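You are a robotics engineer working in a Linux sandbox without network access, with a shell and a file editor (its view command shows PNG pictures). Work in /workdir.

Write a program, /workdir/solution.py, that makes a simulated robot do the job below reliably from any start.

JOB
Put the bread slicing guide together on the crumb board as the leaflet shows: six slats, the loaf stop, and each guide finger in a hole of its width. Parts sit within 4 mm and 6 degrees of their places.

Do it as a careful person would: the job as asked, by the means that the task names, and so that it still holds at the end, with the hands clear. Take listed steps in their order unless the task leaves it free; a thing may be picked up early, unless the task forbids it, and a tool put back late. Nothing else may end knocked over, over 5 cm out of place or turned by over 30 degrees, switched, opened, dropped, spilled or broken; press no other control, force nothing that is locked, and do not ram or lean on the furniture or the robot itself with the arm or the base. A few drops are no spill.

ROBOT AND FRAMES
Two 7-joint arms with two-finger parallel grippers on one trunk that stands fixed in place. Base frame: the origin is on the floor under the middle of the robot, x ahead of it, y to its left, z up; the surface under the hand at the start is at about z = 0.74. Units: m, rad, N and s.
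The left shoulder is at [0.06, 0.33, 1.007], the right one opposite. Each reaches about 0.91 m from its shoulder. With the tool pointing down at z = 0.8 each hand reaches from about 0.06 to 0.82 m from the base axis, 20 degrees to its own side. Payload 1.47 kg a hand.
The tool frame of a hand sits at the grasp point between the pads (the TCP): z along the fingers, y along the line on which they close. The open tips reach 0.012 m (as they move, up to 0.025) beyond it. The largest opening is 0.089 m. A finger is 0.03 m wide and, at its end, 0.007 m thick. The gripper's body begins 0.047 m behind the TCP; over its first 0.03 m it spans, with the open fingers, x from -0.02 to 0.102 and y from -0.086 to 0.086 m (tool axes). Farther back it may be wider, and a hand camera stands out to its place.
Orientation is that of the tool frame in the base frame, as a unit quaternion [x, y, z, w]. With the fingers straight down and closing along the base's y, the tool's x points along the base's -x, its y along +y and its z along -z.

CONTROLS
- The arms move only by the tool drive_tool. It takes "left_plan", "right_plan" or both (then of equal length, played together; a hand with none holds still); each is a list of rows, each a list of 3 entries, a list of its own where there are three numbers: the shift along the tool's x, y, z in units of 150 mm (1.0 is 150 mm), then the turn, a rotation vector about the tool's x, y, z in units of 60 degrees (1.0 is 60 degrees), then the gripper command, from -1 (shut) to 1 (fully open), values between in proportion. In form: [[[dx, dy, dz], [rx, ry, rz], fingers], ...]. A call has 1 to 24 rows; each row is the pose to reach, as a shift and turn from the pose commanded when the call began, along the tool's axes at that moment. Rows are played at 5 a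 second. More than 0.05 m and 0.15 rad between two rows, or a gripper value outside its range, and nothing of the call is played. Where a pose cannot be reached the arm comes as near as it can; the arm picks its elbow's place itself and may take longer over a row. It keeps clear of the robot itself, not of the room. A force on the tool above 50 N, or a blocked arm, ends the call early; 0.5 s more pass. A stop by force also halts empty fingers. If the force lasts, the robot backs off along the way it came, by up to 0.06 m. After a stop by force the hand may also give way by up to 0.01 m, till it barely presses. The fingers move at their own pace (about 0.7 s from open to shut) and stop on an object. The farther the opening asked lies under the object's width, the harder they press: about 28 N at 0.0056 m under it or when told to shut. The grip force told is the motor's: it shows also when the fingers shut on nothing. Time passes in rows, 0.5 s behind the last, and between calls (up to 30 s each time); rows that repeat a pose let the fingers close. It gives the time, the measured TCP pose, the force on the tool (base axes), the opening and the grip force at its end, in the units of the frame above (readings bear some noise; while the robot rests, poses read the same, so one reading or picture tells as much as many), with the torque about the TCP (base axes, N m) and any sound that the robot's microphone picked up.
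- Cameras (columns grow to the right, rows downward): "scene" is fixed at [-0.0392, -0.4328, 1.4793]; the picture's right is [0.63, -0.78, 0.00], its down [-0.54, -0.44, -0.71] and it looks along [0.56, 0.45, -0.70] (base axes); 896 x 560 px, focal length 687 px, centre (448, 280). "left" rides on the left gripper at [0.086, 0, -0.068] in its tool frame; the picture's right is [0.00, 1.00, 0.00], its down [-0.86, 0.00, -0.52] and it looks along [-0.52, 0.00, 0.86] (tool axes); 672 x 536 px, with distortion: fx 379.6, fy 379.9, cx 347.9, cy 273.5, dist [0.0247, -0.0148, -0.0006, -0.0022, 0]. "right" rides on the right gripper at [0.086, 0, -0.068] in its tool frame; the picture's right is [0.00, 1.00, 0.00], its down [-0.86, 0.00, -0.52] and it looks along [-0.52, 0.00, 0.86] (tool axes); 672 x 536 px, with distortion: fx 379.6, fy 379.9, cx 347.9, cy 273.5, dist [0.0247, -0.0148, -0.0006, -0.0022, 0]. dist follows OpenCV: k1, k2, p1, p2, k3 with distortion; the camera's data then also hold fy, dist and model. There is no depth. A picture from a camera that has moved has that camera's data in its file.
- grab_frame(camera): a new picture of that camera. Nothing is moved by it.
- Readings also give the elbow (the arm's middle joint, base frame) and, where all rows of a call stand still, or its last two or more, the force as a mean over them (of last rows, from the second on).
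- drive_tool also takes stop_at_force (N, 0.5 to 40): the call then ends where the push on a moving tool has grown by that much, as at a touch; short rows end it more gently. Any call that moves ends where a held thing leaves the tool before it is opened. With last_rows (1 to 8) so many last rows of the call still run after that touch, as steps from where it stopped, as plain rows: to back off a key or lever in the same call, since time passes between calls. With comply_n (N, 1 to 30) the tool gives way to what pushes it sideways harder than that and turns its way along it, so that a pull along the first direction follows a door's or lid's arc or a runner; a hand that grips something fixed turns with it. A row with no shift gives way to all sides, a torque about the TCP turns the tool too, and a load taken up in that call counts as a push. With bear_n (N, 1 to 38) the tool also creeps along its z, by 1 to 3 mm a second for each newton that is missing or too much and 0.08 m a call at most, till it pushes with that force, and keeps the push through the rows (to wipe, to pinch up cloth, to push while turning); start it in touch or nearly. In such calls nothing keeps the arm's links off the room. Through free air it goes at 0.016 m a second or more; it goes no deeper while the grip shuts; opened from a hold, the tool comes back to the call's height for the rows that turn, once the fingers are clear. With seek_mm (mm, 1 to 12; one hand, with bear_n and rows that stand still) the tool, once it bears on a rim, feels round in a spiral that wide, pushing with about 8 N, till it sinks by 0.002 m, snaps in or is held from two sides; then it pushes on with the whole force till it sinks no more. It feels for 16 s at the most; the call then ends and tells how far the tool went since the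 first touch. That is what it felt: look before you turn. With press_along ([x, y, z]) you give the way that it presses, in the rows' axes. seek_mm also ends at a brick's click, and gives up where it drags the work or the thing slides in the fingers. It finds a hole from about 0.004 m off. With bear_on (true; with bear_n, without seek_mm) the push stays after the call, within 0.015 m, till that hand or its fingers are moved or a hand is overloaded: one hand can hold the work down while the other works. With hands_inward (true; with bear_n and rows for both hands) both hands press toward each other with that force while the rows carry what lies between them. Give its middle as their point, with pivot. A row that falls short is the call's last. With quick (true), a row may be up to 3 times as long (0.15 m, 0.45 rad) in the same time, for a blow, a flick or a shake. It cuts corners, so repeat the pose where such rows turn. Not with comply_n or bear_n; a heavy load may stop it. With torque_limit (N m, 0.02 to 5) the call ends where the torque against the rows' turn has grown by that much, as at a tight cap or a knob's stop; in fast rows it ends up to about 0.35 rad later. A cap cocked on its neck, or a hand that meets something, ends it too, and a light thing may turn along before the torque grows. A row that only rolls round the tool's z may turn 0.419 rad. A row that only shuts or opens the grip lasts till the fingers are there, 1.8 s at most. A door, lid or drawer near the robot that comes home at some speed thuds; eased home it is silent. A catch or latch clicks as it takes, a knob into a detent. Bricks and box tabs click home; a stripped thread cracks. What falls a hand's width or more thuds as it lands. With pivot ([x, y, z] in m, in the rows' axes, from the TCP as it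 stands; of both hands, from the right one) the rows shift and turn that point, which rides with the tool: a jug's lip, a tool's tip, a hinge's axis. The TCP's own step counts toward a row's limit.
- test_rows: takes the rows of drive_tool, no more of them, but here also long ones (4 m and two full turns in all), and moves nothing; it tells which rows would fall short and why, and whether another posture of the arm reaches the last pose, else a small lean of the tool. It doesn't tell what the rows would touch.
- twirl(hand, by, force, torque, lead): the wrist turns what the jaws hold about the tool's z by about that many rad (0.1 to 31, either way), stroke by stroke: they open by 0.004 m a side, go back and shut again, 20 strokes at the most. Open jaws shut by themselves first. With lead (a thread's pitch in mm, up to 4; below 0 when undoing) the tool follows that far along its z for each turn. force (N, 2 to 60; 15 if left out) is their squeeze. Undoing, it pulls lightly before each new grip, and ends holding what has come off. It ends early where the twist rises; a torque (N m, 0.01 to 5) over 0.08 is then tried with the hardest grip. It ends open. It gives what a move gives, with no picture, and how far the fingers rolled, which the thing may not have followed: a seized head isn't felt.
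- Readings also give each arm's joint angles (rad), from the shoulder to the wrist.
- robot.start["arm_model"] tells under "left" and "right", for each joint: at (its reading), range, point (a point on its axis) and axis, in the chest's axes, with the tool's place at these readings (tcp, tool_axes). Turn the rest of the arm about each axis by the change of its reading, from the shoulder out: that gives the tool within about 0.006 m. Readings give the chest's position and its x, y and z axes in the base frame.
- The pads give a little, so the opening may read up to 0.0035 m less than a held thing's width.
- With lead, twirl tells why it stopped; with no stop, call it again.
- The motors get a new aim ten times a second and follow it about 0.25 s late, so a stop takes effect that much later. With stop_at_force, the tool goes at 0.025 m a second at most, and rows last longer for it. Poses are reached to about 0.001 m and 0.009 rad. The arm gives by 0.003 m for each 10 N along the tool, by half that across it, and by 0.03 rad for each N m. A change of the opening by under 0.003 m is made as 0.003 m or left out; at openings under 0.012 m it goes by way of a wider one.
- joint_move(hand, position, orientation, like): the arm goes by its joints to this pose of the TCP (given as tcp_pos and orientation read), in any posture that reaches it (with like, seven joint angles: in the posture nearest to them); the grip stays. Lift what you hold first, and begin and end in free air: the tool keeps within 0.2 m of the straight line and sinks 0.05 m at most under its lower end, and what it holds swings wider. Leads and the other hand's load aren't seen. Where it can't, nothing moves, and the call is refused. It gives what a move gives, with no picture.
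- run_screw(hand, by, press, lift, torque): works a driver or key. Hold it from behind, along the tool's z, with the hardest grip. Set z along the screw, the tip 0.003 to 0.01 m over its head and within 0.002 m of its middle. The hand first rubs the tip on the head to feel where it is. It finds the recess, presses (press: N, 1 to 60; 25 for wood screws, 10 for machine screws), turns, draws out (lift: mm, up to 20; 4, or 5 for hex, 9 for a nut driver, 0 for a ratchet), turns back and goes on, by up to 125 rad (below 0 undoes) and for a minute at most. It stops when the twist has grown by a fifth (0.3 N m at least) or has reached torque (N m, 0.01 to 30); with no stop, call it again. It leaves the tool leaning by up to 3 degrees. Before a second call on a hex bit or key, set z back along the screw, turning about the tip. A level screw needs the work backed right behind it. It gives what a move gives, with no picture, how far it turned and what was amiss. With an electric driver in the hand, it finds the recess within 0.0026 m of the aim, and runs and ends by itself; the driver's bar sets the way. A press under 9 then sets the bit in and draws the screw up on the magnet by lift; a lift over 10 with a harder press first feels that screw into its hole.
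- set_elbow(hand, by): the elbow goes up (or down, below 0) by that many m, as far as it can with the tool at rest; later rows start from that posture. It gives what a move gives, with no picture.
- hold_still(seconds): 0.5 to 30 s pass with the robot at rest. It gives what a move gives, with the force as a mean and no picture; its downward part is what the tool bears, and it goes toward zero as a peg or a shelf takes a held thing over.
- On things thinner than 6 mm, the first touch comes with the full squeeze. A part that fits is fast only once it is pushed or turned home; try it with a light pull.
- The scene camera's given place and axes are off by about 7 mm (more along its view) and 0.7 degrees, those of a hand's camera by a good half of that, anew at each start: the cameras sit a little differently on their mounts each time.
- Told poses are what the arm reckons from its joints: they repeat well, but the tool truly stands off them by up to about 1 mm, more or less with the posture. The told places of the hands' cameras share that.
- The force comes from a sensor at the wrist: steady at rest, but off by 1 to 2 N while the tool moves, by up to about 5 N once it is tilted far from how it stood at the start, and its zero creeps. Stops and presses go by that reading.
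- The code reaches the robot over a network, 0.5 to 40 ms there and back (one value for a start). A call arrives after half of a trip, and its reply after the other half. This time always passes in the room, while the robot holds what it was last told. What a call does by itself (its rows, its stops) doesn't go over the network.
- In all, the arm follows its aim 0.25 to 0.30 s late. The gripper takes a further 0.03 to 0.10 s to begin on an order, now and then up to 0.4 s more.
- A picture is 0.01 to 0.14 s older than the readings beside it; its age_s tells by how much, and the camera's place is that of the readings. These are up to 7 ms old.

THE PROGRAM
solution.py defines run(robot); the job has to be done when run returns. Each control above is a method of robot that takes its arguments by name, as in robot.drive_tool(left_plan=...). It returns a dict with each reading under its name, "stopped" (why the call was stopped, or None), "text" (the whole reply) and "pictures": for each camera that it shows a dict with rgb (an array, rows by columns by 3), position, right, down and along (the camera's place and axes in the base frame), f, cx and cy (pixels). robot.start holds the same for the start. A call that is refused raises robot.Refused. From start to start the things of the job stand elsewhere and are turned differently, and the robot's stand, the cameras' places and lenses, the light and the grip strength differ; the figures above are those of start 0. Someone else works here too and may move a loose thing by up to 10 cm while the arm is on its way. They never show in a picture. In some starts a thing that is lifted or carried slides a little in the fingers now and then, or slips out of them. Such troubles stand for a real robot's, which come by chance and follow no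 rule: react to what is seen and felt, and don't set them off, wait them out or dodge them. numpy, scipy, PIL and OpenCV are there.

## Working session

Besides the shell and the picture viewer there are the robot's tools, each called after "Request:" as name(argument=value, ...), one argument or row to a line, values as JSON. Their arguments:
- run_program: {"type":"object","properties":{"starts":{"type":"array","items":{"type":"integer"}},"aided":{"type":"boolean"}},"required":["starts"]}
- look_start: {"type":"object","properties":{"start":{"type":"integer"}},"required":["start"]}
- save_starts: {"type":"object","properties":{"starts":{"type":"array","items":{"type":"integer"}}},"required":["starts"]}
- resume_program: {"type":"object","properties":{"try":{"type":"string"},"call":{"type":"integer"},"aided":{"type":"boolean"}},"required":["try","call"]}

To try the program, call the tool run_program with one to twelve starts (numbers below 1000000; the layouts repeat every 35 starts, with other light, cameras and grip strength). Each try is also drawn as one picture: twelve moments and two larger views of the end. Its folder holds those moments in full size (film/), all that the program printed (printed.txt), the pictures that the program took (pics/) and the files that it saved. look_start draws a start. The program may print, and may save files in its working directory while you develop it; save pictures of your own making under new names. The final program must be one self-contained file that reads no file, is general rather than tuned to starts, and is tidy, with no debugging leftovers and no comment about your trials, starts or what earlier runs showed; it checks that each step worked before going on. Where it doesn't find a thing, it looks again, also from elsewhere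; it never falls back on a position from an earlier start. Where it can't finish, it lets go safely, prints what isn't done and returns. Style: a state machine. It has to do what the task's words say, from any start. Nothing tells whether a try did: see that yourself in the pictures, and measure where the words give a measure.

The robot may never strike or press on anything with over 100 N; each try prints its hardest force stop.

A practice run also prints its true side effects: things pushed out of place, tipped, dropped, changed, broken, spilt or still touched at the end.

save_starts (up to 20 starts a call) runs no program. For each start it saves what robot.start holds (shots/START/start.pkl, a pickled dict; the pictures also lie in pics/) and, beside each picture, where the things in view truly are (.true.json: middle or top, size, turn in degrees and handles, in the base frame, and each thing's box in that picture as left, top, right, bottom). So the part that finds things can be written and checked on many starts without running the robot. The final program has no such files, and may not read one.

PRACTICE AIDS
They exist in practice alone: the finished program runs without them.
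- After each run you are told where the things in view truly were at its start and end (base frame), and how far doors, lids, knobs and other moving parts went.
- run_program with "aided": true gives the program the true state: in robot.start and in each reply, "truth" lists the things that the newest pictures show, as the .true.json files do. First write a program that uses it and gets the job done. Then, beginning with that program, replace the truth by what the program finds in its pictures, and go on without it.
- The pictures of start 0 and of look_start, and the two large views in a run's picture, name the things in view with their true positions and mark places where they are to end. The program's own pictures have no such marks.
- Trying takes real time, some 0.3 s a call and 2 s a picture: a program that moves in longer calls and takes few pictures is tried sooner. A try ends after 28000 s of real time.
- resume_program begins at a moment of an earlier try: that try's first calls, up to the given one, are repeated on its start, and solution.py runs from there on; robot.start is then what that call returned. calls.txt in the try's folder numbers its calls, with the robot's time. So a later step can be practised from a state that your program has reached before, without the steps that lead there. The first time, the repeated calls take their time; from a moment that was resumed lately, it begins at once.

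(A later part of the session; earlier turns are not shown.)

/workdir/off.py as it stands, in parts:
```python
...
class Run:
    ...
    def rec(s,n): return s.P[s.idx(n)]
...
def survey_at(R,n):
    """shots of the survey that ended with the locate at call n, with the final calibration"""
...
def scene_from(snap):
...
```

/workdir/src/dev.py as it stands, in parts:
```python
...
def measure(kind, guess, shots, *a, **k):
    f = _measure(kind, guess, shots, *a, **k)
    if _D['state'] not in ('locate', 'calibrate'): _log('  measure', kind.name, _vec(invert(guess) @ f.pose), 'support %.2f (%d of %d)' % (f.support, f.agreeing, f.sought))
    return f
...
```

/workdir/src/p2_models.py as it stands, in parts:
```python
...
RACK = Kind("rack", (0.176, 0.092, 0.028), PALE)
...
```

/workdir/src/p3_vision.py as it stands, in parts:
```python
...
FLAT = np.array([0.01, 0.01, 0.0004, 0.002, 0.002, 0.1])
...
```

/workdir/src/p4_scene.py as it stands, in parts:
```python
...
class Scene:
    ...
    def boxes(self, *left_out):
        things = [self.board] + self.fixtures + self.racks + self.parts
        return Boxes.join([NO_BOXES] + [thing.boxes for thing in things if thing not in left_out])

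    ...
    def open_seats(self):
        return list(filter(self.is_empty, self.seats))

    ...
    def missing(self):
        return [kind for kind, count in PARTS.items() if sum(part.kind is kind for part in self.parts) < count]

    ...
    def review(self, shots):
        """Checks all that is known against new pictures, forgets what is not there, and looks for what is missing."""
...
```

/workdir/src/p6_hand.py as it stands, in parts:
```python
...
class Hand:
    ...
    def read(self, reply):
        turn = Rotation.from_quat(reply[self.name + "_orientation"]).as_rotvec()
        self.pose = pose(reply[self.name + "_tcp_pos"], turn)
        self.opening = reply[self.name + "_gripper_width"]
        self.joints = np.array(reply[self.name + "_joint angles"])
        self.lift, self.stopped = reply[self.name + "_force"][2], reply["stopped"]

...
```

```bash
cd /workdir && cat > t41.py <<'EOF'
exec(open('/workdir/off.py').read())
import re
R=Run('026_start106'); L=open(R.dir+'/dev.txt').read()
bad=[int(x) for x in re.findall(r'\[(\d+) \d+s\] locate RAISED',L)]
for n in bad[int(sys.argv[1])::2]:
    shots=survey_at(R,n); first=[p['n'] for p in R.P if p['n']<=n][-len(shots)]
    sc=scene_from(R.rec(first)['scene']); before=(len(sc.parts),len(sc.open_seats()),len(sc.racks))
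    t=time.time()
    try: sc.review(shots)
    except Setback as e: print(n,'RAISED',e); continue
    sup=[round(measure(RACK,r.pose,shots,sc.boxes(r),FLAT,(4,2)).support,2) for r in sc.racks]
    print(n,'%.0fs'%(time.time()-t),before,'->',(len(sc.parts),len(sc.open_seats()),len(sc.racks)),[k.name for k in sc.missing()],sup,len(sc.suspects),flush=True)
EOF
(python t41.py 0 > o0.txt 2>&1 &  python t41.py 1 > o1.txt 2>&1; wait); cat o0.txt o1.txt
```

```text
135 21s (18, 19, 2) -> (19, 19, 2) [] [np.float64(0.81), np.float64(0.83)] 0
380 22s (18, 17, 2) -> (19, 16, 2) [] [np.float64(0.88), np.float64(0.83)] 0
1165 5s (19, 6, 2) -> (19, 6, 2) [] [np.float64(0.79), np.float64(0.91)] 0
1265 4s (19, 6, 2) -> (19, 6, 2) [] [np.float64(0.77), np.float64(0.83)] 0
1477 12s (18, 5, 2) -> (19, 5, 2) [] [np.float64(0.85), np.float64(0.9)] 0
1879 4s (19, 0, 2) -> (19, 0, 2) [] [np.float64(0.81), np.float64(0.79)] 0
1979 4s (19, 0, 2) -> (19, 0, 2) [] [np.float64(0.88), np.float64(0.8)] 0
330 21s (18, 17, 2) -> (19, 16, 2) [] [np.float64(0.83), np.float64(0.87)] 0
855 14s (18, 13, 2) -> (19, 12, 2) [] [np.float64(0.89), np.float64(0.83)] 0
1215 4s (19, 6, 2) -> (19, 6, 2) [] [np.float64(0.85), np.float64(0.81)] 0
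1427 12s (18, 5, 2) -> (19, 5, 2) [] [np.float64(0.82), np.float64(0.87)] 0
1829 4s (19, 0, 2) -> (19, 0, 2) [] [np.float64(0.81), np.float64(0.93)] 0
1929 6s (19, 0, 2) -> (19, 0, 2) [] [np.float64(0.75), np.float64(0.92)] 0
```

```bash
cd /workdir && mkdir -p bak/v7 && cp src/*.py bak/v7/ && cat build.sh && ./build.sh final && wc -l solution.py && python -c "import ast;ast.parse(open('solution.py').read())" && grep -nE "truth|pickle|open\(|imwrite|import " solution.py; cat src/p1*.py src/p2*.py
```

```text
#!/bin/bash
# build.sh [final | extra dev file]
cd /workdir
if [ "$1" = final ]; then cat src/p[0-9]*.py > solution.py; else cat src/p[0-9]*.py src/dev.py $1 > solution.py; fi
python -c "import ast;ast.parse(open('solution.py').read())" && wc -l solution.py
1928 solution.py
1928 solution.py
7:import contextlib
8:import functools
9:import itertools
10:from collections import namedtuple
12:import cv2
13:import numpy as np
14:from scipy.optimize import linear_sum_assignment
15:from scipy.spatial.transform import Rotation
"""Puts the bread slicing guide together: slats, loaf stop, then the two rows of guide fingers.

The hand cameras find the things and are calibrated on the board. A planner chooses hand and grasp
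for each part, and a state machine (class Job) fetches, seats and checks one part after the other.
Lengths are in m, angles in rad, and poses are 4 x 4 matrices in the base frame unless named otherwise.
"""
import contextlib
import functools
import itertools
from collections import namedtuple

import cv2
import numpy as np
from scipy.optimize import linear_sum_assignment
from scipy.spatial.transform import Rotation


# ---------------------------------------------------------------- geometry

UP = np.array([0.0, 0.0, 1.0])
SIGNS = np.array(list(itertools.product((-1, 1), repeat=3)))


def pose(shift=(0, 0, 0), turn=(0, 0, 0)):
    """Pose, or stack of poses, from a shift and a rotation vector."""
    shift, turn = np.broadcast_arrays(np.asarray(shift, float), np.asarray(turn, float))
    result = np.zeros(shift.shape[:-1] + (4, 4))
    rotations = Rotation.from_rotvec(turn.reshape(-1, 3).copy()).as_matrix()
    result[..., :3, :3] = rotations.reshape(shift.shape + (3,))
    result[..., :3, 3] = shift
    result[..., 3, 3] = 1
    return result


def frame(x_axis, y_axis, z_axis, origin):
    columns = np.stack(np.broadcast_arrays(x_axis, y_axis, z_axis, origin), -1)
    result = np.zeros(columns.shape[:-2] + (4, 4))
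    result[..., :3, :] = columns
    result[..., 3, 3] = 1
    return result


def invert(poses):
    result = np.zeros_like(poses)
    result[..., :3, :3] = np.swapaxes(poses[..., :3, :3], -1, -2)
    result[..., :3, 3:] = -result[..., :3, :3] @ poses[..., :3, 3:]
    result[..., 3, 3] = 1
    return result


def carry(place, points):
    return points @ place[:3, :3].T + place[:3, 3]


def shifted(poses, shift):
    return pose(shift) @ poses


def turn_of(poses):
    return Rotation.from_matrix(poses[..., :3, :3]).as_rotvec()


def difference(first, second):
    """Distance and angle between two poses."""
    step = invert(first) @ second
    return length(step[..., :3, 3]), length(turn_of(step))


def length(vectors):
    return np.linalg.norm(vectors, axis=-1)


def unit(vectors):
    return vectors / np.maximum(length(vectors)[..., None], 1e-12)


def dot(first, second):
    return (first * second).sum(-1)


def wrap(angle):
    return (angle + np.pi) % (2 * np.pi) - np.pi


class Boxes(namedtuple("Boxes", "poses halves colours")):
    """A set of boxes: their poses, half sizes and colour classes."""

    @staticmethod
    def join(sets):
        return Boxes(*(np.concatenate(field) for field in zip(*sets)))

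    @staticmethod
    def spanning(spans, colour):
        """Boxes along the axes, each given as (x0, x1, y0, y1, z0, z1)."""
        spans = np.reshape(spans, (-1, 3, 2))
        return Boxes(pose(spans.mean(2)), np.ptp(spans, axis=2) / 2, np.full(len(spans), colour))

    def at(self, place):
        return self._replace(poses=place @ self.poses)

    def grown(self, margin):
        return self._replace(halves=self.halves + margin)

    def entries(self, origin, targets):
        """Where the rays to the targets enter each box: 1 is at the target, infinity is a miss."""
        inverse = invert(self.poses)
        start = (inverse[:, :3, :3] @ origin + inverse[:, :3, 3])[:, None]
        way = (targets - origin) @ self.poses[:, :3, :3]
        way[np.abs(way) < 1e-9] = 1e-9
        middle, half = -start / way, self.halves[:, None] / np.abs(way)
        enter, leave = (middle - half).max(2), (middle + half).min(2)
        return np.where((enter < leave) & (leave > 0), enter, np.inf).T

    def gaps(self, poses, halves, enough=0.03):
        """Least gap from these boxes to others, whose poses may be stacked in any shape."""
        shape = poses.shape[:-2]
        halves = np.broadcast_to(halves, shape + (3,)).reshape(-1, 3)
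        poses = poses.reshape(-1, 4, 4)
        least = np.full(len(poses), enough)
        radii = length(halves)
        for inverse, own in zip(invert(self.poses), self.halves):
            centres = carry(inverse, poses[:, :3, 3])
            near = np.flatnonzero(length(np.maximum(np.abs(centres) - own, 0)) - radii < least)
            if len(near):
                gap = separation(own, centres[near], inverse[:3, :3] @ poses[near, :3, :3], halves[near])
                least[near] = np.minimum(least[near], gap)
        return least.reshape(shape)

    def clearance(self, body, places):
        """Least gap from these boxes to a body of boxes, for each of its places."""
        return self.gaps(places[..., None, :, :] @ body.poses, body.halves).min(-1)

    def lowest(self, places):
        """Height of the lowest corner, for each of the places."""
        poses = places[..., None, :, :] @ self.poses
        return (poses[..., 2, 3] - dot(np.abs(poses[..., 2, :3]), self.halves)).min(-1)


def separation(own, centres, rotations, halves):
    """Widest gap along the separating axes between a box at the origin and each of some others."""
    sizes = np.abs(rotations)
    first = np.abs(centres) - own - (sizes @ halves[..., None])[..., 0]
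    second = np.abs((centres[:, None] @ rotations)[:, 0]) - own @ sizes - halves
    a, b = [1, 2, 0], [2, 0, 1]
    apart = np.abs(centres[:, b, None] * rotations[:, a] - centres[:, a, None] * rotations[:, b])
    taken = (own[a, None] * sizes[:, b] + own[b, None] * sizes[:, a]
             + halves[:, None, a] * sizes[:, :, b] + halves[:, None, b] * sizes[:, :, a])
    sine = np.sqrt(np.maximum(1 - rotations ** 2, 0))
    crossed = np.where(sine > 0.05, (apart - taken) / np.maximum(sine, 0.05), -1)
    return np.maximum(np.maximum(first, second).max(1), crossed.max((1, 2)))


# ---------------------------------------------------------------- the things

TABLE_Z = 0.74
UNSEEN, BLUE, BROWN, WOOD, PALE, BLACK, MOTLEY = range(7)


class Kind:
    """Shape and colour of a sort of thing, in a frame at its middle.

    Its outline is a box, with the edges of its two z faces chamfered and the others slightly so.
    """

    def __init__(self, name, size, colour, chamfer=0.0, spans=None):
        self.name, self.colour = name, colour
        self.half = np.array(size) / 2
        self.long_axis = self.half.argmax()
        cuts = chamfer * np.array([(1, 1, 0), (0.3, 0, 1), (0, 0.3, 1)])
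        self.corners = np.vstack([SIGNS * (self.half - cut) for cut in cuts])
        self.core = np.array(list(itertools.product(*(
            np.linspace(0.0035 - half, half - 0.0035, min(int(half / 0.0059) + 1, 12)) for half in self.half))))
        self.boxes = Boxes.spanning(spans or np.stack([-self.half, self.half], 1), colour)
        turns = pose(turn=np.pi * np.vstack([np.zeros(3), np.eye(3)]))
        square = size[0] == size[1]
        self.symmetries = np.vstack([turns, turns @ pose(turn=UP * np.pi / 2)]) if square else turns

    def resting(self, axis=2):
        """Its pose over a spot of the table when that one of its axes is upright, and its half sizes then."""
        rotation = np.roll(np.eye(3), 2 - axis, 0)
        half = rotation @ self.half
        return frame(*rotation.T, UP * half[2]), half

    def levelled(self, place):
        """The pose at which it rests on the table, if this one is close to it; else the pose as it is."""
        axis = np.abs(place[2, :3]).argmax()
        tilt = np.cross(place[:3, axis] * np.sign(place[2, axis]), UP)
        level = frame(*(pose(turn=tilt) @ place)[:3, :3].T, [*place[:2, 3], TABLE_Z + self.half[axis]])
        return level if length(carry(level, self.corners) - carry(place, self.corners)).max() < 0.004 else place

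    def on_table(self, place):
        """Whether it rests on the table with a whole face."""
        return np.sort(carry(place, SIGNS * self.half)[:, 2])[3] < TABLE_Z + 0.003

    def rolled(self, place):
        """The poses, turned about its long axis, at which one of its other axes lies level."""
        along = place[:3, self.long_axis]
        others = np.delete(place[:3, :3], self.long_axis, 1).T
        angles = np.arctan2(-others[:, 2], np.cross(along, others)[:, 2])
        return place @ pose(turn=np.outer(angles, np.eye(3)[self.long_axis]))


SLAT = Kind("slat", (0.024, 0.135, 0.012), BROWN, 0.002)
STOP = Kind("loaf stop", (0.012, 0.135, 0.080), BROWN, 0.002)
NARROW = Kind("narrow guide finger", (0.012, 0.012, 0.105), WOOD, 0.0015)
MEDIUM = Kind("medium guide finger", (0.018, 0.012, 0.105), WOOD, 0.0015)
WIDE = Kind("wide guide finger", (0.026, 0.012, 0.105), WOOD, 0.0015)
FINGERS = (NARROW, MEDIUM, WIDE)
RACK = Kind("rack", (0.176, 0.092, 0.028), PALE)
BOARD = Kind("crumb board", (0.280, 0.184, 0.032), WOOD, spans=[
    (-0.14, 0.14, 0.060, 0.092, -0.016, 0.016), (-0.14, 0.14, -0.092, -0.060, -0.016, 0.016),
    (-0.14, -0.13, -0.06, 0.06, -0.016, 0.004), (0.13, 0.14, -0.06, 0.06, -0.016, 0.004),
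    (-0.13, 0.13, -0.06, 0.06, -0.016, -0.008)])
LEAFLET = Kind("leaflet", (0.020, 0.420, 0.300), MOTLEY)
LEAFLET_FOOT = Kind("leaflet's foot", (0.200, 0.420, 0.006), PALE)
LEAFLET_ON_FOOT = pose((-0.1, 0, 0), (0, np.radians(28), 0)) @ pose((0.01, 0, 0.15))
PARTS = {STOP: 1, SLAT: 6, WIDE: 4, MEDIUM: 4, NARROW: 4}

# The board's seats, in its own frame; the loaf stop is at its -x end.
PLAY = 0.0004
STOP_X, STOP_FLOOR = -0.119, -0.006
NOTCH_XS, NOTCH_FLOOR, RAIL_Y = (-0.088, -0.049, -0.010, 0.029, 0.068, 0.107), 0.004, 0.060
HOLES = ((-0.101, NARROW), (-0.085, NARROW), (-0.066, MEDIUM), (-0.044, MEDIUM), (-0.018, WIDE), (0.012, WIDE))
HOLE_Y, HOLE_FLOOR = 0.080, -0.006
RACK_HOLES, RACK_FLOOR = list(itertools.product((-0.06, 0.0, 0.06), (-0.028, 0.028))), -0.008


class Thing:
    """Something on the table. A part also knows the seat that it sits in, if any."""

    def __init__(self, kind, place, seat=None):
        self.kind, self.pose, self.seat = kind, place, seat

    @property
    def boxes(self):
        return self.kind.boxes.at(self.pose)

    @property
    def position(self):
        return self.pose[:3, 3]


class Seat:
    """A place for a part: in the board (with its step of the leaflet), in a rack or on the table.

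    The part stands there with the given axis upright, on a floor that lies some depth under the holder's top.
    Seats with the same hold allow the same grasps.
    """

    def __init__(self, holder, kind, floor, step=None, axis=2):
        self.holder, self.kind, self.floor, self.step = holder, kind, floor, step
        self.local = floor @ kind.resting(axis)[0]
        self.depth = max(holder.kind.half[2] - floor[2, 3], 0)
        self.hold = kind, axis, step is not None and kind in FINGERS

    @property
    def pose(self):
        return self.holder.pose @ self.local

    def holds(self, part, laxity=1):
        """Whether a part's pose is that of this seat, well within what the job allows, or within some times that."""
        distances, angles = difference(self.pose, part.pose @ part.kind.symmetries)
        return part.kind is self.kind and distances[0] < laxity * 0.003 and angles.min() < laxity * np.radians(5)


def board_seats(board):
    seats = [Seat(board, SLAT, pose((x, 0, NOTCH_FLOOR)), step=2) for x in NOTCH_XS]
    seats.append(Seat(board, STOP, pose((STOP_X, 0, STOP_FLOOR)), step=3))
    for step, side in ((4, 1), (5, -1)):
        seats += [Seat(board, kind, pose((x, side * HOLE_Y, HOLE_FLOOR)), step) for x, kind in HOLES]
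    return seats


def board_edges():
    """The edges of the rails' top faces."""
    end, side = BOARD.half[:2]
    lines = [((-end, side), (end, side)), ((end, side), (end, RAIL_Y)), ((-end, RAIL_Y), (-end, side))]
    for x, kind in HOLES:
        dx, dy = kind.half[:2] + PLAY
        ring = [(x - dx, HOLE_Y - dy), (x + dx, HOLE_Y - dy), (x + dx, HOLE_Y + dy), (x - dx, HOLE_Y + dy)]
        lines += zip(ring, ring[1:] + ring[:1])
    for x, kind in [(STOP_X, STOP)] + [(x, SLAT) for x in NOTCH_XS]:
        dx, dy = kind.half[:2] + PLAY
        notch = [(x + dx, RAIL_Y), (x + dx, dy), (x - dx, dy), (x - dx, RAIL_Y)]
        lines += zip(notch, notch[1:])
    lines = np.concatenate([np.array(lines), np.full((len(lines), 2, 1), BOARD.half[2])], 2)
    lines = np.concatenate([lines, lines[:, ::-1] * [1, -1, 1]])
    return along_lines(lines[:, 0], lines[:, 1], 0.004)


def along_lines(starts, ends, spacing):
    """Evenly spread points inside some line segments, with the direction and the number of the line at each."""
    counts = np.maximum((length(ends - starts) / spacing).astype(int), 1)
    line = np.repeat(np.arange(len(counts)), counts)
    share = np.concatenate([np.arange(1, count + 1) / (count + 1) for count in counts])
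    return starts[line] + share[:, None] * (ends - starts)[line], unit(ends - starts)[line], line


BOARD_EDGES = board_edges()
TABLE = Thing(Kind("table", (3.0, 3.0, 0.1), BLUE), pose(UP * (TABLE_Z - 0.05)))
NO_BOXES = Boxes(np.zeros((0, 4, 4)), np.zeros((0, 3)), np.zeros(0, int))


# ---------------------------------------------------------------- the robot's body

MAX_OPENING = 0.089
PAD_HALF_WIDTH, PAD_LENGTH = 0.015, 0.039
CAMERA_PITCH = np.radians(31.12)
UPPER_ARM, FOREARM = np.hypot(0.293, 0.0525), np.hypot(0.3425, 0.0775)
UPPER_ARM_BEND, FOREARM_BEND = np.arctan2(0.0525, 0.293), np.arctan2(0.0775, 0.3425)
WRIST_OFFSET, WRIST_TO_TCP = 0.076, 0.247
MAX_STRETCH, MAX_ROLL = 0.645, 2.95
FOREARM_HALF = np.array([0.05, 0.08, 0.11])
FINGERS_DOWN = pose(turn=(0, np.pi, 0))
PALM = Boxes.spanning([(-0.022, 0.031, -0.051, 0.051, -0.075, -0.047),
                       (-0.034, 0.037, -0.051, 0.051, -0.150, -0.075),
                       (-0.056, -0.030, -0.022, 0.022, -0.119, -0.077),
                       (0.037, 0.085, -0.006, 0.006, -0.122, -0.083),
                       (-0.043, 0.043, -0.043, 0.043, -0.290, -0.150)], BLACK)
SHOULDER = Boxes.spanning([(-0.11, 0.11, -0.11, 0.11, -0.3, 0.35)], PALE)
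CAMERA_HOUSING = Boxes(pose([(0.093, 0, -0.080)], (0, -CAMERA_PITCH, 0)), np.full((1, 3), 0.0135), np.array([BLACK]))


def tip_of(opening):
    """How far the fingertips stand out beyond the TCP; they swing on links."""
    return np.sqrt(0.055 ** 2 - (opening / 2 - 0.009) ** 2) - 0.030


def jaw_boxes(opening):
    """Pads (the first two boxes), finger backs and links, in the tool frame."""
    inner, tip = opening / 2, tip_of(opening)
    swing = np.arcsin((inner - 0.009) / 0.055)
    pivot, joint = np.array([0, 0.035, -0.091]), np.array([0, inner + 0.009, tip - 0.046])
    knee = pivot + 0.051 * np.array([0, np.sin(swing + 0.40), np.cos(swing + 0.40)])
    sets = [Boxes.spanning([(-0.0155, 0.0155, inner, inner + 0.007, tip - PAD_LENGTH, tip)], BLACK),
            Boxes.spanning([(-0.008, 0.008, inner, inner + 0.013, tip - 0.045, tip - 0.009)], BLACK)]
    root = np.array([0, 0.02, -0.076])
    for start, end, half_width in ((joint, root, 0.014), (joint, knee, 0.012), (knee, pivot, 0.007)):
        way = unit(end - start)
        place = frame([1, 0, 0], np.cross(way, [1, 0, 0]), way, (start + end) / 2)
        half = np.array([[half_width, 0.007, length(end - start) / 2 + 0.005]])
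        sets.append(Boxes(place[None], half, np.array([BLACK])))
    return Boxes.join([boxes.at(side) for boxes in sets for side in (np.eye(4), pose(turn=UP * np.pi))])


def hand_boxes(opening):
    """The whole hand, in the tool frame, with some room round all that lies behind the fingers."""
    jaws = jaw_boxes(opening).grown(np.repeat([0, 0.001], [4, 6])[:, None])
    return Boxes.join([jaws, PALM.grown(0.003), CAMERA_HOUSING.grown(0.003)])


def tool_pose(position, heading, lean=0.0):
    """Tool pose with the camera toward the heading, and the fingers leaning that way from straight down."""
    yaw, pitch = np.multiply.outer(heading + np.pi, UP), np.multiply.outer(lean, (0, 1, 0))
    return pose(position, yaw) @ FINGERS_DOWN @ pose(turn=pitch)


class Posture:
    """The arm with its elbow up, at a stack of tool poses."""

    def __init__(self, shoulder, tools):
        axis = tools[..., :3, 2]
        flange = tools[..., :3, 3] - WRIST_TO_TCP * axis
        forearm = unit(flange - shoulder)
        for _ in range(6):
            offset = unit(forearm - dot(forearm, axis)[..., None] * axis)
            self.wrist = flange - WRIST_OFFSET * offset
            span = self.wrist - shoulder
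            self.stretch = length(span)
            ahead = unit(span * [1, 1, 0])
            rise = np.arcsin(span[..., 2] / self.stretch)
            upper = rise + corner_angle(UPPER_ARM, self.stretch, FOREARM)
            lower = rise - corner_angle(FOREARM, self.stretch, UPPER_ARM) - FOREARM_BEND
            forearm = np.cos(lower)[..., None] * ahead + np.sin(lower)[..., None] * UP
        hinge = unit(np.cross(forearm, axis))
        self.forearm = frame(np.cross(hinge, forearm), hinge, forearm, self.wrist - 0.06 * forearm)
        self.heading = np.arctan2(ahead[..., 1], ahead[..., 0])
        self.lean = np.pi / 2 - upper - UPPER_ARM_BEND
        self.fold = upper + UPPER_ARM_BEND - lower
        self.bend = np.arccos(np.clip(dot(forearm, axis), -1, 1))
        self.roll = np.arctan2(dot(offset, tools[..., :3, 1]), dot(offset, tools[..., :3, 0]))

    def reachable(self, slack=0.0):
        """Whether the arm gets there, with a slack from 0 to 1 left to the limits of its joints."""
        return ((self.stretch < MAX_STRETCH - 0.004 * slack) & (self.stretch > 0.2)
                & (np.abs(self.roll) < MAX_ROLL - 0.15 * slack) & (self.bend > 0.2 + 0.1 * slack) & (self.bend < 2.2))

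    def joints(self, side):
        """Joint angles of the left (side 1) or right (side -1) arm."""
        return np.array([-side * self.heading, self.lean, 0, self.fold, 0, self.bend, side * self.roll]).tolist()


def corner_angle(first, second, opposite):
    return np.arccos(np.clip((first ** 2 + second ** 2 - opposite ** 2) / (2 * first * second), -1, 1))
```

```bash
cd /workdir && cat src/p6*.py
```

```text
# ---------------------------------------------------------------- moving a hand

GATEWAY_Z = 1.02
TOUCH, PUSH, GUARD, PULL = 5.0, 7.0, 9.0, 12.0
MAX_WEIGHT = 2.5


class Hand:
    """One arm with its gripper and camera."""

    def __init__(self, robot, name, side):
        self.robot, self.name, self.side = robot, name, side
        self.shoulder = np.array(robot.start["chest position"]) + [0.06, 0.33 * side, 0]
        self.read(robot.start)
        self.asked_opening = MAX_OPENING
        self.load = self.partner = None
        self.told_mount = invert(self.pose) @ told_camera(robot.start["pictures"][name])
        self.mount_error = np.eye(4)
        self.table_tint, self.table_light = None, 110.0
        self.home = self.viewpoint(0.50, 0.45 * side)

    def read(self, reply):
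        turn = Rotation.from_quat(reply[self.name + "_orientation"]).as_rotvec()
        self.pose = pose(reply[self.name + "_tcp_pos"], turn)
        self.opening = reply[self.name + "_gripper_width"]
        self.joints = np.array(reply[self.name + "_joint angles"])
        self.lift, self.stopped = reply[self.name + "_force"][2], reply["stopped"]

    # ---- where it can be

    def body(self):
        """Boxes of the hand and of what it holds, in the tool frame."""
        return Boxes.join([hand_boxes(self.opening), self.load.boxes if self.load else NO_BOXES])

    def posture(self, tools):
        return Posture(self.shoulder, tools)

    def reaches(self, tools):
        return self.posture(tools).reachable(slack=1)

    def strain(self, tools):
        """A cost that grows as the arm nears its full stretch."""
        return 4 * np.maximum(self.posture(tools).stretch - 0.6, 0)

    def heading_to(self, x, y):
        return np.arctan2(y - self.shoulder[1], x - self.shoulder[0])

    def viewpoint(self, x, y):
        """The tool pose at which the camera looks straight down from high over a spot."""
        tool = tool_pose((0, 0, 0), self.heading_to(x, y), CAMERA_PITCH)
        return drawn_in(self, shifted(tool, [x, y, 1.16] - (tool @ self.told_mount)[:3, 3]))

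    def view_of(self, point, turn, lean):
        """The tool pose at which the camera looks at a point from close by, turned away from the arm's own heading."""
        tool = tool_pose((0, 0, 0), self.heading_to(*point[:2]) + turn, lean)
        camera = tool @ self.told_mount
        sight = camera[:3, 2] * (TABLE_Z + 0.27 - point[2]) / camera[2, 2]
        return drawn_in(self, shifted(tool, point + sight - camera[:3, 3]))

    def gateway(self, tool):
        """A pose in free air near a tool pose, from which the arm can swing home and back by its joints."""
        posture = self.posture(tool)
        radius = np.clip(length((tool[:3, 3] - self.shoulder)[:2]), 0.35, 0.55)
        heading = np.clip(posture.heading, -1, 1)
        spot = self.shoulder[:2] + radius * np.array([np.cos(heading), np.sin(heading)])
        return tool_pose([*spot, GATEWAY_Z], heading + np.clip(posture.heading + posture.roll - heading, -2.6, 2.6))

    def at_home(self):
        return difference(self.pose, self.home)[0] < 0.01

    def twisted(self):
        """Whether the shoulder has wandered from the posture with the elbow up."""
        return np.abs(self.joints - self.posture(self.pose).joints(self.side))[:3].max() > 0.9

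    # ---- seeing and feeling

    def look(self, past_load=True):
        """A new picture, in which the jaws count as unseen, and with past_load also what they hold."""
        hidden = [jaw_boxes(self.opening).grown(0.0012)]
        if past_load and self.load:
            hidden.append(self.load.boxes.grown(0.003))
        return Shot(self, self.robot.grab_frame(camera=self.name)["pictures"][self.name], Boxes.join(hidden))

    def holds(self):
        """Whether there is something between the shut jaws."""
        return self.asked_opening == 0 and self.opening > 0.005

    def weight(self):
        """The downward force on the resting tool."""
        self.pause()
        return -self.lift

    def feel(self, goal, force):
        """Goes straight to the goal, slowly; tells whether something stopped it on the way."""
        count = int(difference(self.pose, goal)[0] / 0.02) + 1
        step = invert(self.pose) @ goal
        shares = np.arange(1, count + 1)[:, None] / count
        self.drive(self.pose @ pose(shares * step[:3, 3], shares * turn_of(step)), stop_at_force=force)
        return bool(self.stopped)

    # ---- moving

    def drive(self, poses, **options):
        steps = invert(self.pose) @ np.asarray(poses)
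        fingers = float(np.clip(2 * self.asked_opening / MAX_OPENING - 1, -1, 1))
        rows = [[(shift / 0.15).tolist(), (turn / np.radians(60)).tolist(), fingers]
                for shift, turn in zip(steps[:, :3, 3], turn_of(steps))]
        self.read(self.robot.drive_tool(**{self.name + "_plan": rows}, **options))

    def pause(self, **options):
        """Stands still for long enough that arm and jaws come to rest."""
        self.drive([self.pose] * 2, **options)

    def set_opening(self, opening, **options):
        if opening != self.asked_opening:
            self.asked_opening = opening
            self.pause(**options)

    def take(self, width, yielding):
        """Shuts the jaws; tells whether they met something of that width. A yielding hand gives way meanwhile."""
        for opening in (max(width - 0.012, 0), 0):
            self.set_opening(opening, **({"comply_n": TOUCH} if yielding else {}))
            if self.stopped or not -0.004 < self.opening - width < 0.003:
                return False
        return True

    def let_go(self, opening):
        self.set_opening(min(opening, MAX_OPENING))
        self.load = None

    def follow(self, path, pace=0.04):
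        """Goes along a path, by about pace (m) a row, and comes to rest. Down among the things it feels its way."""
        guarded = path[-1, 2, 3] < path[0, 2, 3] - 0.005 and self.body().lowest(path[-1]) < TRAVEL_Z - 0.01
        distances, angles = difference(path[:-1], path[1:])
        clock = np.concatenate([[0], np.cumsum(np.maximum(distances / pace, angles / 0.125) + 1e-6)])
        times = np.linspace(0, clock[-1], int(clock[-1]) + 2)[1:]
        spots = np.interp(times, clock, np.arange(len(path)))
        before = np.minimum(spots.astype(int), len(path) - 2)
        steps, shares = invert(path[before]) @ path[before + 1], (spots - before)[:, None]
        rows = path[before] @ pose(shares * steps[:, :3, 3], shares * turn_of(steps))
        for part in np.array_split(np.concatenate([rows, rows[-1:]]), len(rows) // 23 + 1):
            self.drive(part, **({"stop_at_force": GUARD} if guarded else {}))
            distance, angle = difference(self.pose, part[-1])
            if self.stopped or distance > 0.012 or angle > 0.06:
                raise Setback(f"the {self.name} hand did not get there: {self.stopped or 'it fell short'}")

    def go_straight(self, goal, pace=0.025):
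        distance, angle = difference(self.pose, goal)
        if distance > 0.002 or angle > 0.02:
            self.follow(drawn_in(self, straight(self.pose, goal)), pace)

    def settle(self, goal, tolerance=0.0004):
        """Takes out what is left between the pose reached and the goal."""
        for _ in range(3):
            distance, angle = difference(self.pose, goal)
            if distance < tolerance and angle < 8 * tolerance:
                return
            self.follow(straight(self.pose, goal), pace=0.02)

    def drag(self, way):
        """Moves level while it bears down on what it touches."""
        path = straight(self.pose, shifted(self.pose, way))
        self.drive([self.pose] * 4 + list(path), bear_n=PUSH, press_along=(-self.pose[2, :3]).tolist())

    def rise(self):
        """Goes straight up, over all that stands on the table."""
        self.go_straight(raised(self.pose, self.body()))

    def travel(self, goal, obstacles):
        """Goes up, across and down to the goal, clear of the obstacles; an empty hand by way of its home if need be."""
        legs = not self.at_home() and route(self, self.pose, goal, self.body(), obstacles, low=self.load is not None)
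        if not legs and self.load is None:
            self.go_home()
            self.swing_to(self.gateway(goal))
            legs = route(self, self.pose, goal, self.body(), obstacles)
        if not legs:
            raise Setback(f"no clear way was found for the {self.name} hand")
        for leg, pace in zip(legs, (0.025, 0.04, 0.025)):
            distance, angle = difference(leg[0], leg[-1])
            if distance > 0.002 or angle > 0.02:
                self.follow(leg, pace)

    def swing_to(self, goal):
        """Goes to a pose in free air by the joints, which brings the elbow back up."""
        self.read(self.robot.joint_move(hand=self.name, position=goal[:3, 3].tolist(),
                                        orientation=Rotation.from_matrix(goal[:3, :3]).as_quat().tolist(),
                                        like=self.posture(goal).joints(self.side)))
        self.pause()

    def go_home(self):
        """Takes the empty hand up and out of the other's way. A twisted arm may fall short of its gateway."""
        if self.at_home():
            return
        if self.pose[2, 3] < GATEWAY_Z - 0.03:
            self.rise()
            with contextlib.suppress(Setback):
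                self.go_straight(self.gateway(self.pose), pace=0.04)
        self.swing_to(self.home)
```

```bash
cd /workdir && cat src/p5*.py
```

```text
# ---------------------------------------------------------------- planning

TRAVEL_Z = 0.875
HOVER = 0.008
RELEASE_ROOM = 0.008
LEAST_GAP = 0.0012
MAX_TILT = np.radians(62)
REGRIP_COST = 2.5
MAX_RESTS = 12
HEADINGS = np.radians(np.arange(0, 360, 15))

# Turns (yaw, roll) of the tool against a part's faces. Being light, a loose part follows the closing jaws.
SQUARE = ((0.0, 0.0),)
ASKEW = tuple(itertools.product(np.radians(np.arange(-50, 51, 10)), np.radians((0, -10, 10))))

# Ways to put a part on the table, the best first: its upright axis, and a roll from which it falls flat.
STANCES = {SLAT: ((2, 0), (0, 0.7), (0, -0.7)), STOP: ((2, 0), (1, 0), (0, 0)),
           **dict.fromkeys(FINGERS, ((2, 0), (0, 0), (1, 0)))}

Grasps = namedtuple("Grasps", "poses widths patches costs")
Move = namedtuple("Move", "hand part pick opening grasp width seat cost")
Nudge = namedtuple("Nudge", "hand part pick opening way")


@functools.lru_cache(maxsize=None)
def grasps_for(kind, axis, in_row):
    """Ways to hold a part from above while it stands with that axis upright, as tool poses in its own frame.

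    With each go the width between the pads, the middle of their patch on the part, and a cost.
    In a row of fingers the jaws have room only across the row.
    """
    stance, half = kind.resting(axis)
    pad = np.array(list(itertools.product(np.arange(-9.5, 10) / 10 * PAD_HALF_WIDTH, [0],
                                          np.arange(-25.5, 0) / 26 * PAD_LENGTH)))
    cell = 2 * PAD_HALF_WIDTH * PAD_LENGTH / len(pad)
    sets = []
    for heading in np.pi / 2 * np.arange(0, 4, 2 if in_row else 1):
        ahead = np.array([np.cos(heading), np.sin(heading), 0])
        width, span = 2 * np.abs(np.cross(UP, ahead)) @ half, np.abs(ahead) @ half
        if width > MAX_OPENING - RELEASE_ROOM:
            continue
        offsets = np.arange(-12, 13) * max(0.002, span / 8)
        lean, depth, offset = np.array(list(itertools.product(
            np.radians(np.arange(-30, 61, 10)), (0.0085, 0.013, 0.019, 0.026), offsets))).T
        height = 2 * half[2] - depth + PAD_HALF_WIDTH * np.abs(np.sin(lean))
        tips = invert(stance) @ tool_pose(offset[:, None] * ahead + height[:, None] * UP, heading, lean)
        points = pad @ np.swapaxes(tips[:, :3, :3], 1, 2) + tips[:, None, :3, 3]
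        touching = (np.abs(points) < kind.half - 0.0005).all(2)
        area = np.maximum(touching.sum(1), 0.1) * cell
        patches = (points * touching[..., None]).sum(1) * cell / area[:, None]
        poses = tips @ pose(-UP * tip_of(width))
        costs = (0.4 * np.abs(lean) + 0.8 * np.maximum(-lean, 0) + 60e-6 / area
                 + 8 * length((patches @ stance[:3, :3].T)[:, :2]) + 4 * np.abs(offset))
        behind = Boxes(*(field[4:] for field in hand_boxes(width + 0.004)))
        good = (area > 45e-6) & (depth < 2 * half[2] - 0.002) & (kind.boxes.clearance(behind, poses) > 0)
        sets.append([field[good] for field in (poses, np.full(len(poses), width), patches, costs)])
    return Grasps(*(np.concatenate(field) for field in zip(*sets)))


def presses_on(part):
    """Tool poses at which the shut fingertips rest on a part, the best first: upright, high up and near its middle."""
    half, up = part.kind.half, np.abs(part.pose[2, :3]).argmax()
    across, along = (axis for axis in np.argsort(half) if axis != up)
    side, end, heading, lean = np.array(list(itertools.product(
        (0, -1, 1), np.linspace(-0.85, 0.85, 7), HEADINGS, np.radians(np.arange(0, 61, 15))))).T
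    points = np.zeros((len(side), 3))
    points[:, up], points[:, across], points[:, along] = np.sign(part.pose[2, up]), side, end
    points = carry(part.pose, points * half)
    tools = tool_pose(points, heading, lean) @ pose(np.outer(lean > 0, (PAD_HALF_WIDTH, 0, 0)) - UP * tip_of(0))
    return tools[np.argsort(0.3 * lean + 0.3 * np.abs(side) + 0.1 * np.abs(end) - 40 * points[:, 2])]


def yaw_and_tilt(tool):
    """Splits a tool's turn away from fingers down into a turn about the vertical and a tilt."""
    turn = tool @ invert(FINGERS_DOWN)
    yaw = np.arctan2(turn[1, 0] - turn[0, 1], turn[0, 0] + turn[1, 1])
    return yaw, turn_of(pose(turn=-UP * yaw) @ turn)


def straight(start, goal):
    """Closely spaced poses on the straight way from one pose to another."""
    distance, angle = difference(start, goal)
    shares = np.linspace(0, 1, int(max(distance / 0.008, angle / 0.04)) + 2)[:, None]
    turns = pose(turn=shares * turn_of(invert(start) @ goal))
    return shifted(start @ turns, shares * (goal[:3, 3] - start[:3, 3]))


def drawn_in(hand, tools):
    """The poses, moved level toward the shoulder where the arm is too short for them."""
    for _ in range(4):
        span = hand.posture(tools).wrist - hand.shoulder
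        level = span * [1, 1, 0]
        excess = length(level) - np.sqrt(np.maximum((MAX_STRETCH - 0.001) ** 2 - span[..., 2] ** 2, 0))
        tools = shifted(tools, -np.maximum(excess, 0)[..., None] * unit(level))
    return tools


def raised(tools, body, height=TRAVEL_Z):
    """The poses, moved straight up till a body of boxes on the tool is over a height."""
    return shifted(tools, np.multiply.outer(np.maximum(height - body.lowest(tools), 0), UP))


def free_room(hand, tools, body, obstacles):
    """Least gap from the obstacles to hand and forearm, for each of the tool poses."""
    return np.minimum(obstacles.clearance(body, tools), obstacles.gaps(hand.posture(tools).forearm, FOREARM_HALF))


def route(hand, start, goal, body, obstacles, low=False):
    """A clear way in three legs (up, across, down) for a body of boxes on the tool, or None.

    The gap that it keeps shrinks toward its ends. A load is carried low, so that it could not fall far.
    """
    (first_yaw, first_tilt), (last_yaw, last_tilt) = yaw_and_tilt(start), yaw_and_tilt(goal)
    turn = wrap(last_yaw - first_yaw)
    share = np.linspace(0, 1, 64)[:, None]
    bulge = np.sin(np.pi * share)
    line = start[:3, 3] + share * (goal[:3, 3] - start[:3, 3])
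    tilts = first_tilt + share * (last_tilt - first_tilt)
    heights = TRAVEL_Z + np.array((-0.08, -0.04, 0, 0.05) if low else (0, 0.05, -0.04, -0.08))
    for detour, height, sweep in itertools.product((0, 0.5, 1), heights, (turn, turn - np.copysign(2 * np.pi, turn))):
        places = line + 0.1 * detour * bulge * unit((hand.shoulder - line) * [1, 1, 0])
        across = pose(places, UP * (first_yaw + share * sweep)) @ pose(turn=tilts * (1 - detour * bulge)) @ FINGERS_DOWN
        across = raised(across, body, height)
        legs = [drawn_in(hand, leg) for leg in (straight(start, across[0]), across, straight(across[-1], goal))]
        path = np.concatenate(legs)
        if hand.posture(path).reachable().all():
            gone, left = (length((path - end)[:, :2, 3]) + 0.1 * difference(end, path)[1] for end in (start, goal))
            needed = np.minimum(np.minimum(0.5 * gone - 0.001, 0.4 * left + 0.0005), 0.012)
            if (free_room(hand, path, body, obstacles) > needed).all():
                return legs
    return None


def over_seat(seat, tools):
    """From the tool poses at which a part sits in a seat, those at which it hovers over it."""
    return shifted(tools, UP * (seat.depth + HOVER))


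def out_of_place(part, tools):
    """From the tool poses at which a part is gripped, those at which it has just been lifted free."""
    if part.seat:
        return over_seat(part.seat, tools)
    return shifted(tools, UP * (HOVER if part.kind.on_table(part.pose) else HOVER + 2 * BOARD.half[2]))


def clear_of(part, tool, opening):
    """From a tool pose with the jaws round a part, the one at which they have been drawn off it upward."""
    top = part.position[2] + np.abs(part.pose[2, :3]) @ part.kind.half
    way = UP - tool[2, 1] * tool[:3, 1]
    return shifted(tool, way / way[2] * max(top + 0.012 - jaw_boxes(opening).lowest(tool), 0))


def lookout(move):
    """The tool pose, high over the part, from which it is looked at before it is taken."""
    over = clear_of(move.part, move.part.pose @ move.pick, move.opening)
    return drawn_in(move.hand, raised(over, hand_boxes(MAX_OPENING)))


def room_to_release(hand, tools, width, obstacles):
    return np.minimum(free_room(hand, tools, hand_boxes(width), obstacles),
                      obstacles.clearance(hand_boxes(width + RELEASE_ROOM), tools))


class Picks:
    """The tool poses at which a hand can take a part, with the number of the grasp and a cost for each."""

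    def __init__(self, hand, part, grasps, skews, shunned):
        self.hand, self.part = hand, part
        sides = part.pose @ part.kind.symmetries[:, None]
        square = sides @ grasps.poses
        steep = square[..., 2, 2] < -np.cos(MAX_TILT)
        square, numbers = square[steep], np.nonzero(steep)[1]
        patches = (sides @ pose(grasps.patches))[steep][:, :3, 3]
        found = []
        for yaw, roll in SQUARE if part.seat else skews:
            turn = pose(turn=UP * yaw) @ pose(turn=roll * unit(np.cross(square[:, :3, 1], UP)))
            tools = pose(patches) @ turn @ pose(-patches) @ square
            good = hand.reaches(tools) & hand.reaches(out_of_place(part, tools))
            costs = 0.3 * np.arccos(-tools[:, 2, 2].clip(-1, 1)) + 2 * abs(yaw) + 3 * abs(roll) + hand.strain(tools)
            found.append((tools[good], numbers[good], costs[good]))
        self.tools, self.numbers, self.costs = (np.concatenate(field) for field in zip(*found))
        for tool in shunned:
            self.costs += 0.7 * ((length((self.tools - tool)[:, :3, 3]) < 0.015)
                                 & ((self.tools[:, :3, :3] * tool[:3, :3]).sum((1, 2)) > 2.9))
        self.openings, self.rooms = np.zeros(len(self.tools)), np.full(len(self.tools), np.inf)

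    def check_room(self, indices, width, others):
        """Works out for some of the poses the best opening to come down with, and the gap that it leaves."""
        indices = indices[np.isinf(self.rooms[indices])]
        tools, everything = self.tools[indices], Boxes.join([others, self.part.boxes])
        openings = np.minimum(width + np.array([0.020, 0.014, 0.009, 0.006, 0.030, 0.042, 0.060]), MAX_OPENING)
        rooms = np.array([everything.clearance(jaw_boxes(opening), tools) for opening in openings])
        self.openings[indices] = openings[np.minimum(rooms, 0.005).argmax(0)]
        self.rooms[indices] = np.minimum(rooms.max(0), free_room(self.hand, tools, hand_boxes(width), others))


class Planner:
    """Chooses which part goes next, by which hand and which grasp, for the scene as it stands now.

    Shunned tool poses are those of earlier grips: if a part is still there, it is better taken in another way.
    """

    def __init__(self, scene, hands, shunned=()):
        self.scene, self.hands = scene, hands
        self.picks = functools.lru_cache(None)(
            lambda hand, part, hold, skews: Picks(hand, part, grasps_for(*hold), skews, shunned))
        self.place_costs = functools.lru_cache(None)(self.costs_at)

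    def next_move(self, may_nudge):
        """The next move, for a stray part if there is one.

        It seats a part if it can, else lays it where it can be gripped better, or else drags it there.
        """
        pairs, strays = self.ranked_pairs(), self.scene.strays()
        for parts in (strays, dict.fromkeys(part for part, _ in pairs if part not in strays)):
            chosen = [(part, seat) for part, seat in pairs if part in parts]
            firsts = [next(pair for pair in chosen if pair[0] is part) for part in dict(chosen)]
            loose = [part for part in parts if not part.seat]
            moves = (plan(part, seat, skews) for plan, options in (
                (self.best_move, chosen), (self.relay, firsts), (self.relay, [(part, None) for part in loose]))
                for skews in (SQUARE, ASKEW) for part, seat in options)
            nudges = (self.nudge(part, self.drag_ways(part)) for part in loose if may_nudge)
            move = next(filter(None, itertools.chain(moves, nudges)), None)
            if move:
                return move
        raise Setback("no way was found to bring the next part to its seat")

    def ranked_pairs(self):
        """Parts and due seats, first those pairs that leave the arms' reach enough for the other seats."""
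        due, ranked = self.scene.due_seats(), []
        for kind in dict.fromkeys(seat.kind for seat in due):
            seats = [seat for seat in self.scene.open_seats() if seat.kind is kind]
            parts = [part for part in self.scene.spare_parts() if part.kind is kind]
            costs = np.array([[self.rough_cost(part, seat) for seat in seats] for part in parts])
            for (row, part), (column, seat) in itertools.product(enumerate(parts), enumerate(seats)):
                if seat in due:
                    rest = np.delete(np.delete(costs, row, 0), column, 1)
                    total = costs[row, column] + rest[linear_sum_assignment(rest)].sum()
                    regret = total - costs[linear_sum_assignment(costs)].sum()
                    ranked.append((regret + 0.1 * costs[row, column], part, seat))
        return [(part, seat) for _, part, seat in sorted(ranked, key=lambda entry: entry[0])]

    def rough_cost(self, part, seat):
        """The cost of bringing a part to a seat, by reach alone; more if that takes a second grip or hand."""
        costs = [2 * REGRIP_COST]
        for hand in self.hands:
            if part.position[1] * hand.side > 0 and np.isfinite(self.place_costs(hand, seat)).any():
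                costs.append(REGRIP_COST + length(part.position - hand.shoulder))
            costs.append(self.move_costs(hand, part, seat, SQUARE).min(initial=np.inf))
        return min(costs)

    @staticmethod
    def costs_at(hand, seat):
        """The cost of each grasp at a seat; infinite where the arm does not reach."""
        grasps = grasps_for(*seat.hold)
        tools = seat.pose @ grasps.poses
        reached = hand.reaches(tools) & hand.reaches(over_seat(seat, tools))
        return np.where(reached, grasps.costs + hand.strain(tools), np.inf)

    def move_costs(self, hand, part, seat, skews):
        """The cost of each pick for a seat; infinite where it is known not to work."""
        picks = self.picks(hand, part, seat.hold, skews)
        return np.where(picks.rooms > LEAST_GAP, picks.costs + self.place_costs(hand, seat)[picks.numbers], np.inf)

    def is_blocked(self, seat, part):
        return self.scene.boxes(part, seat.holder).gaps(seat.pose, seat.kind.half) < LEAST_GAP

    def best_move(self, part, seat, skews):
        moves = [] if self.is_blocked(seat, part) else [self.move_by(hand, part, seat, skews) for hand in self.hands]
        return min(filter(None, moves), key=lambda move: move.cost, default=None)

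    def move_by(self, hand, part, seat, skews):
        """The cheapest clear way for one hand to bring a part to a seat, or None."""
        grasps, picks = grasps_for(*seat.hold), self.picks(hand, part, seat.hold, skews)
        costs, others = self.move_costs(hand, part, seat, skews), self.scene.obstacles(hand, part)
        order, tries = np.argsort(costs)[:np.isfinite(costs).sum()], 0
        for batch in np.array_split(order, len(order) // 300 + 1):
            moves = []
            for width in np.unique(grasps.widths[picks.numbers[batch]]):
                chosen = batch[grasps.widths[picks.numbers[batch]] == width]
                picks.check_room(chosen, width, others)
                chosen = chosen[picks.rooms[chosen] > LEAST_GAP]
                rooms = room_to_release(hand, seat.pose @ grasps.poses[picks.numbers[chosen]], width, others)
                moves += [Move(hand, part, invert(part.pose) @ picks.tools[index], picks.openings[index],
                               grasps.poses[picks.numbers[index]], width, seat,
                               costs[index] + 0.0006 / room + 0.0006 / picks.rooms[index])
                          for index, room in zip(chosen, rooms) if room > LEAST_GAP]
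            for move in sorted(moves, key=lambda move: move.cost)[:4]:
                if self.has_access(move, others) and self.has_route(move, others):
                    return move
                tries += 1
            if tries > 12:
                break
        return None

    @staticmethod
    def has_access(move, others):
        """Whether the way to the part is clear."""
        hand, part, high = move.hand, move.part, lookout(move)
        everything = Boxes.join([others, part.boxes])
        descent = drawn_in(hand, straight(high, clear_of(part, part.pose @ move.pick, move.opening)))
        return (free_room(hand, descent, hand_boxes(move.opening), everything).min() > 0.0005
                and route(hand, hand.gateway(high), high, hand_boxes(MAX_OPENING), everything))

    @staticmethod
    def has_route(move, others):
        """Whether the way from the part to its seat is clear."""
        part, seat = move.part, move.seat
        loaded = Boxes.join([hand_boxes(move.width), part.kind.boxes.at(invert(move.grasp))])
        start, goal = out_of_place(part, part.pose @ move.pick), over_seat(seat, seat.pose @ move.grasp)
        return route(move.hand, start, goal, loaded, others)

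    def relay(self, part, seat, skews):
        """A move that puts a part down elsewhere on the table; with a seat, so that it can go there next."""
        if seat and not self.is_within_reach(seat, part):
            return None
        for _, rests in itertools.groupby(self.resting_places(part), key=lambda rest: rest.hold):
            rests = (rest for rest in rests if self.could_take(part, rest, skews)
                     and (seat is None or self.rough_cost(Thing(part.kind, rest.pose), seat) < REGRIP_COST))
            for rest in itertools.islice(rests, MAX_RESTS):
                first = self.best_move(part, rest, skews)
                if first and (seat is None or self.could_go_on(part, Thing(part.kind, rest.pose), seat)):
                    return first
        return None

    def is_within_reach(self, seat, part):
        """Whether some hand has the reach and the room to let a part go in a seat."""
        grasps = grasps_for(*seat.hold)
        for hand, width in itertools.product(self.hands, np.unique(grasps.widths)):
            tools = seat.pose @ grasps.poses[(grasps.widths == width) & np.isfinite(self.place_costs(hand, seat))]
            if len(tools) and room_to_release(hand, tools, width, self.scene.obstacles(hand, part)).max() > LEAST_GAP:
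                return not self.is_blocked(seat, part)
        return False

    def could_take(self, part, rest, skews):
        """Whether some hand might still take a part so as to put it into a resting place."""
        return any(np.isfinite(self.move_costs(hand, part, rest, skews)).any() for hand in self.hands)

    def could_go_on(self, part, resting, seat):
        parts = self.scene.parts
        self.scene.parts = [resting if other is part else other for other in parts]
        move = self.best_move(resting, seat, SQUARE)
        self.scene.parts = parts
        return move is not None

    def remoteness(self, places):
        """How far some places lie from the middle of the work."""
        return length(places[..., :3, 3] - self.scene.board.position * [0.8, 0.5, 1])

    def resting_places(self, part):
        """Yields clear places on the table, stance by stance, first those with room and near the middle of the work."""
        kind, others = part.kind, self.scene.boxes(part)
        spots = self.scene.chart.roomy_spots(0.09)
        floors = pose(spots[:, None], np.outer(np.pi * np.arange(4) / 4, UP)).reshape(-1, 4, 4)
        for axis, roll in STANCES[kind]:
            stance, half = kind.resting(axis)
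            tipped = floors @ pose(UP * half[1] * abs(np.sin(roll)), (roll, 0, 0))
            gaps = others.gaps(tipped @ stance, kind.half, enough=0.06)
            for index in np.argsort(self.remoteness(floors) - 3 * gaps)[:100]:
                if gaps[index] > 0.02 and not self.scene.is_cramped(kind, tipped[index] @ stance):
                    yield Seat(TABLE, kind, invert(TABLE.pose) @ tipped[index], axis=axis)

    def drag_ways(self, part):
        """Level shifts along which a lying part can slide, first those that end with room and near the work."""
        if np.abs(part.pose[2, :3]) @ part.kind.half > 0.03:
            return []
        directions = pose(turn=np.outer(HEADINGS, UP))[:, :3, 0]
        ways = np.concatenate([size * directions for size in (0.02, 0.05, 0.09)])
        places = shifted(part.pose, ways[:, None] * np.linspace(0, 1, 10)[:, None])
        gaps = self.scene.boxes(part).gaps(places, part.kind.half, enough=0.06)
        spots = self.scene.chart.roomy_spots(0.05)
        inside = length(spots[:, None, :2] - places[:, -1, :2, 3]).min(0) < 0.03
        good = inside & (gaps.min(1) > np.minimum(gaps[:, 0], 0.002) - 0.0005)
        return ways[good][np.argsort((self.remoteness(places[:, -1]) - 5 * gaps[:, -1])[good])]

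    def nudge(self, part, ways):
        """A clear press on a part that drags it along the earliest of the ways, or None."""
        options, body = [], hand_boxes(0)
        for hand in self.hands:
            others, tools = self.scene.obstacles(hand, part), presses_on(part)
            tools = tools[hand.reaches(tools) & hand.reaches(out_of_place(part, tools))]
            options.append((hand, others, tools[free_room(hand, tools, body, others) > LEAST_GAP]))
        for way, (hand, others, tools) in itertools.product(ways, options):
            for share in (1, 0.75, 0.5, 0.25):
                moved = shifted(tools, share * way)
                tools = tools[hand.reaches(moved) & (free_room(hand, moved, body, others) > LEAST_GAP)]
            for tool in tools[:5]:
                nudge = Nudge(hand, part, invert(part.pose) @ tool, 0, way)
                if self.has_access(nudge, others):
                    return nudge
        return None

    def placement(self, move, seats):
        """The move of a held part, made to fit how it lies in the hand: to one of the seats, or else the table."""
        hand, part = move.hand, move.part
        others, grasps = self.scene.obstacles(hand), part.kind.symmetries @ invert(hand.load.pose)
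        for seat in itertools.chain(seats, self.resting_places(part)):
            if seat.kind is part.kind and not self.is_blocked(seat, part):
                tools = seat.pose @ grasps
                good = ((tools[:, 2, 2] < -np.cos(MAX_TILT + 0.2)) & hand.posture(tools).reachable()
                        & (room_to_release(hand, tools, hand.opening, others) > 0.0002))
                for grasp in sorted(grasps[good], key=lambda grasp: difference(hand.pose, seat.pose @ grasp)[1]):
                    if route(hand, hand.pose, over_seat(seat, seat.pose @ grasp), hand.body(), others):
                        return move._replace(grasp=grasp, seat=seat)
        raise Setback(f"no place was found for the {part.kind.name} in the {hand.name} hand")
```

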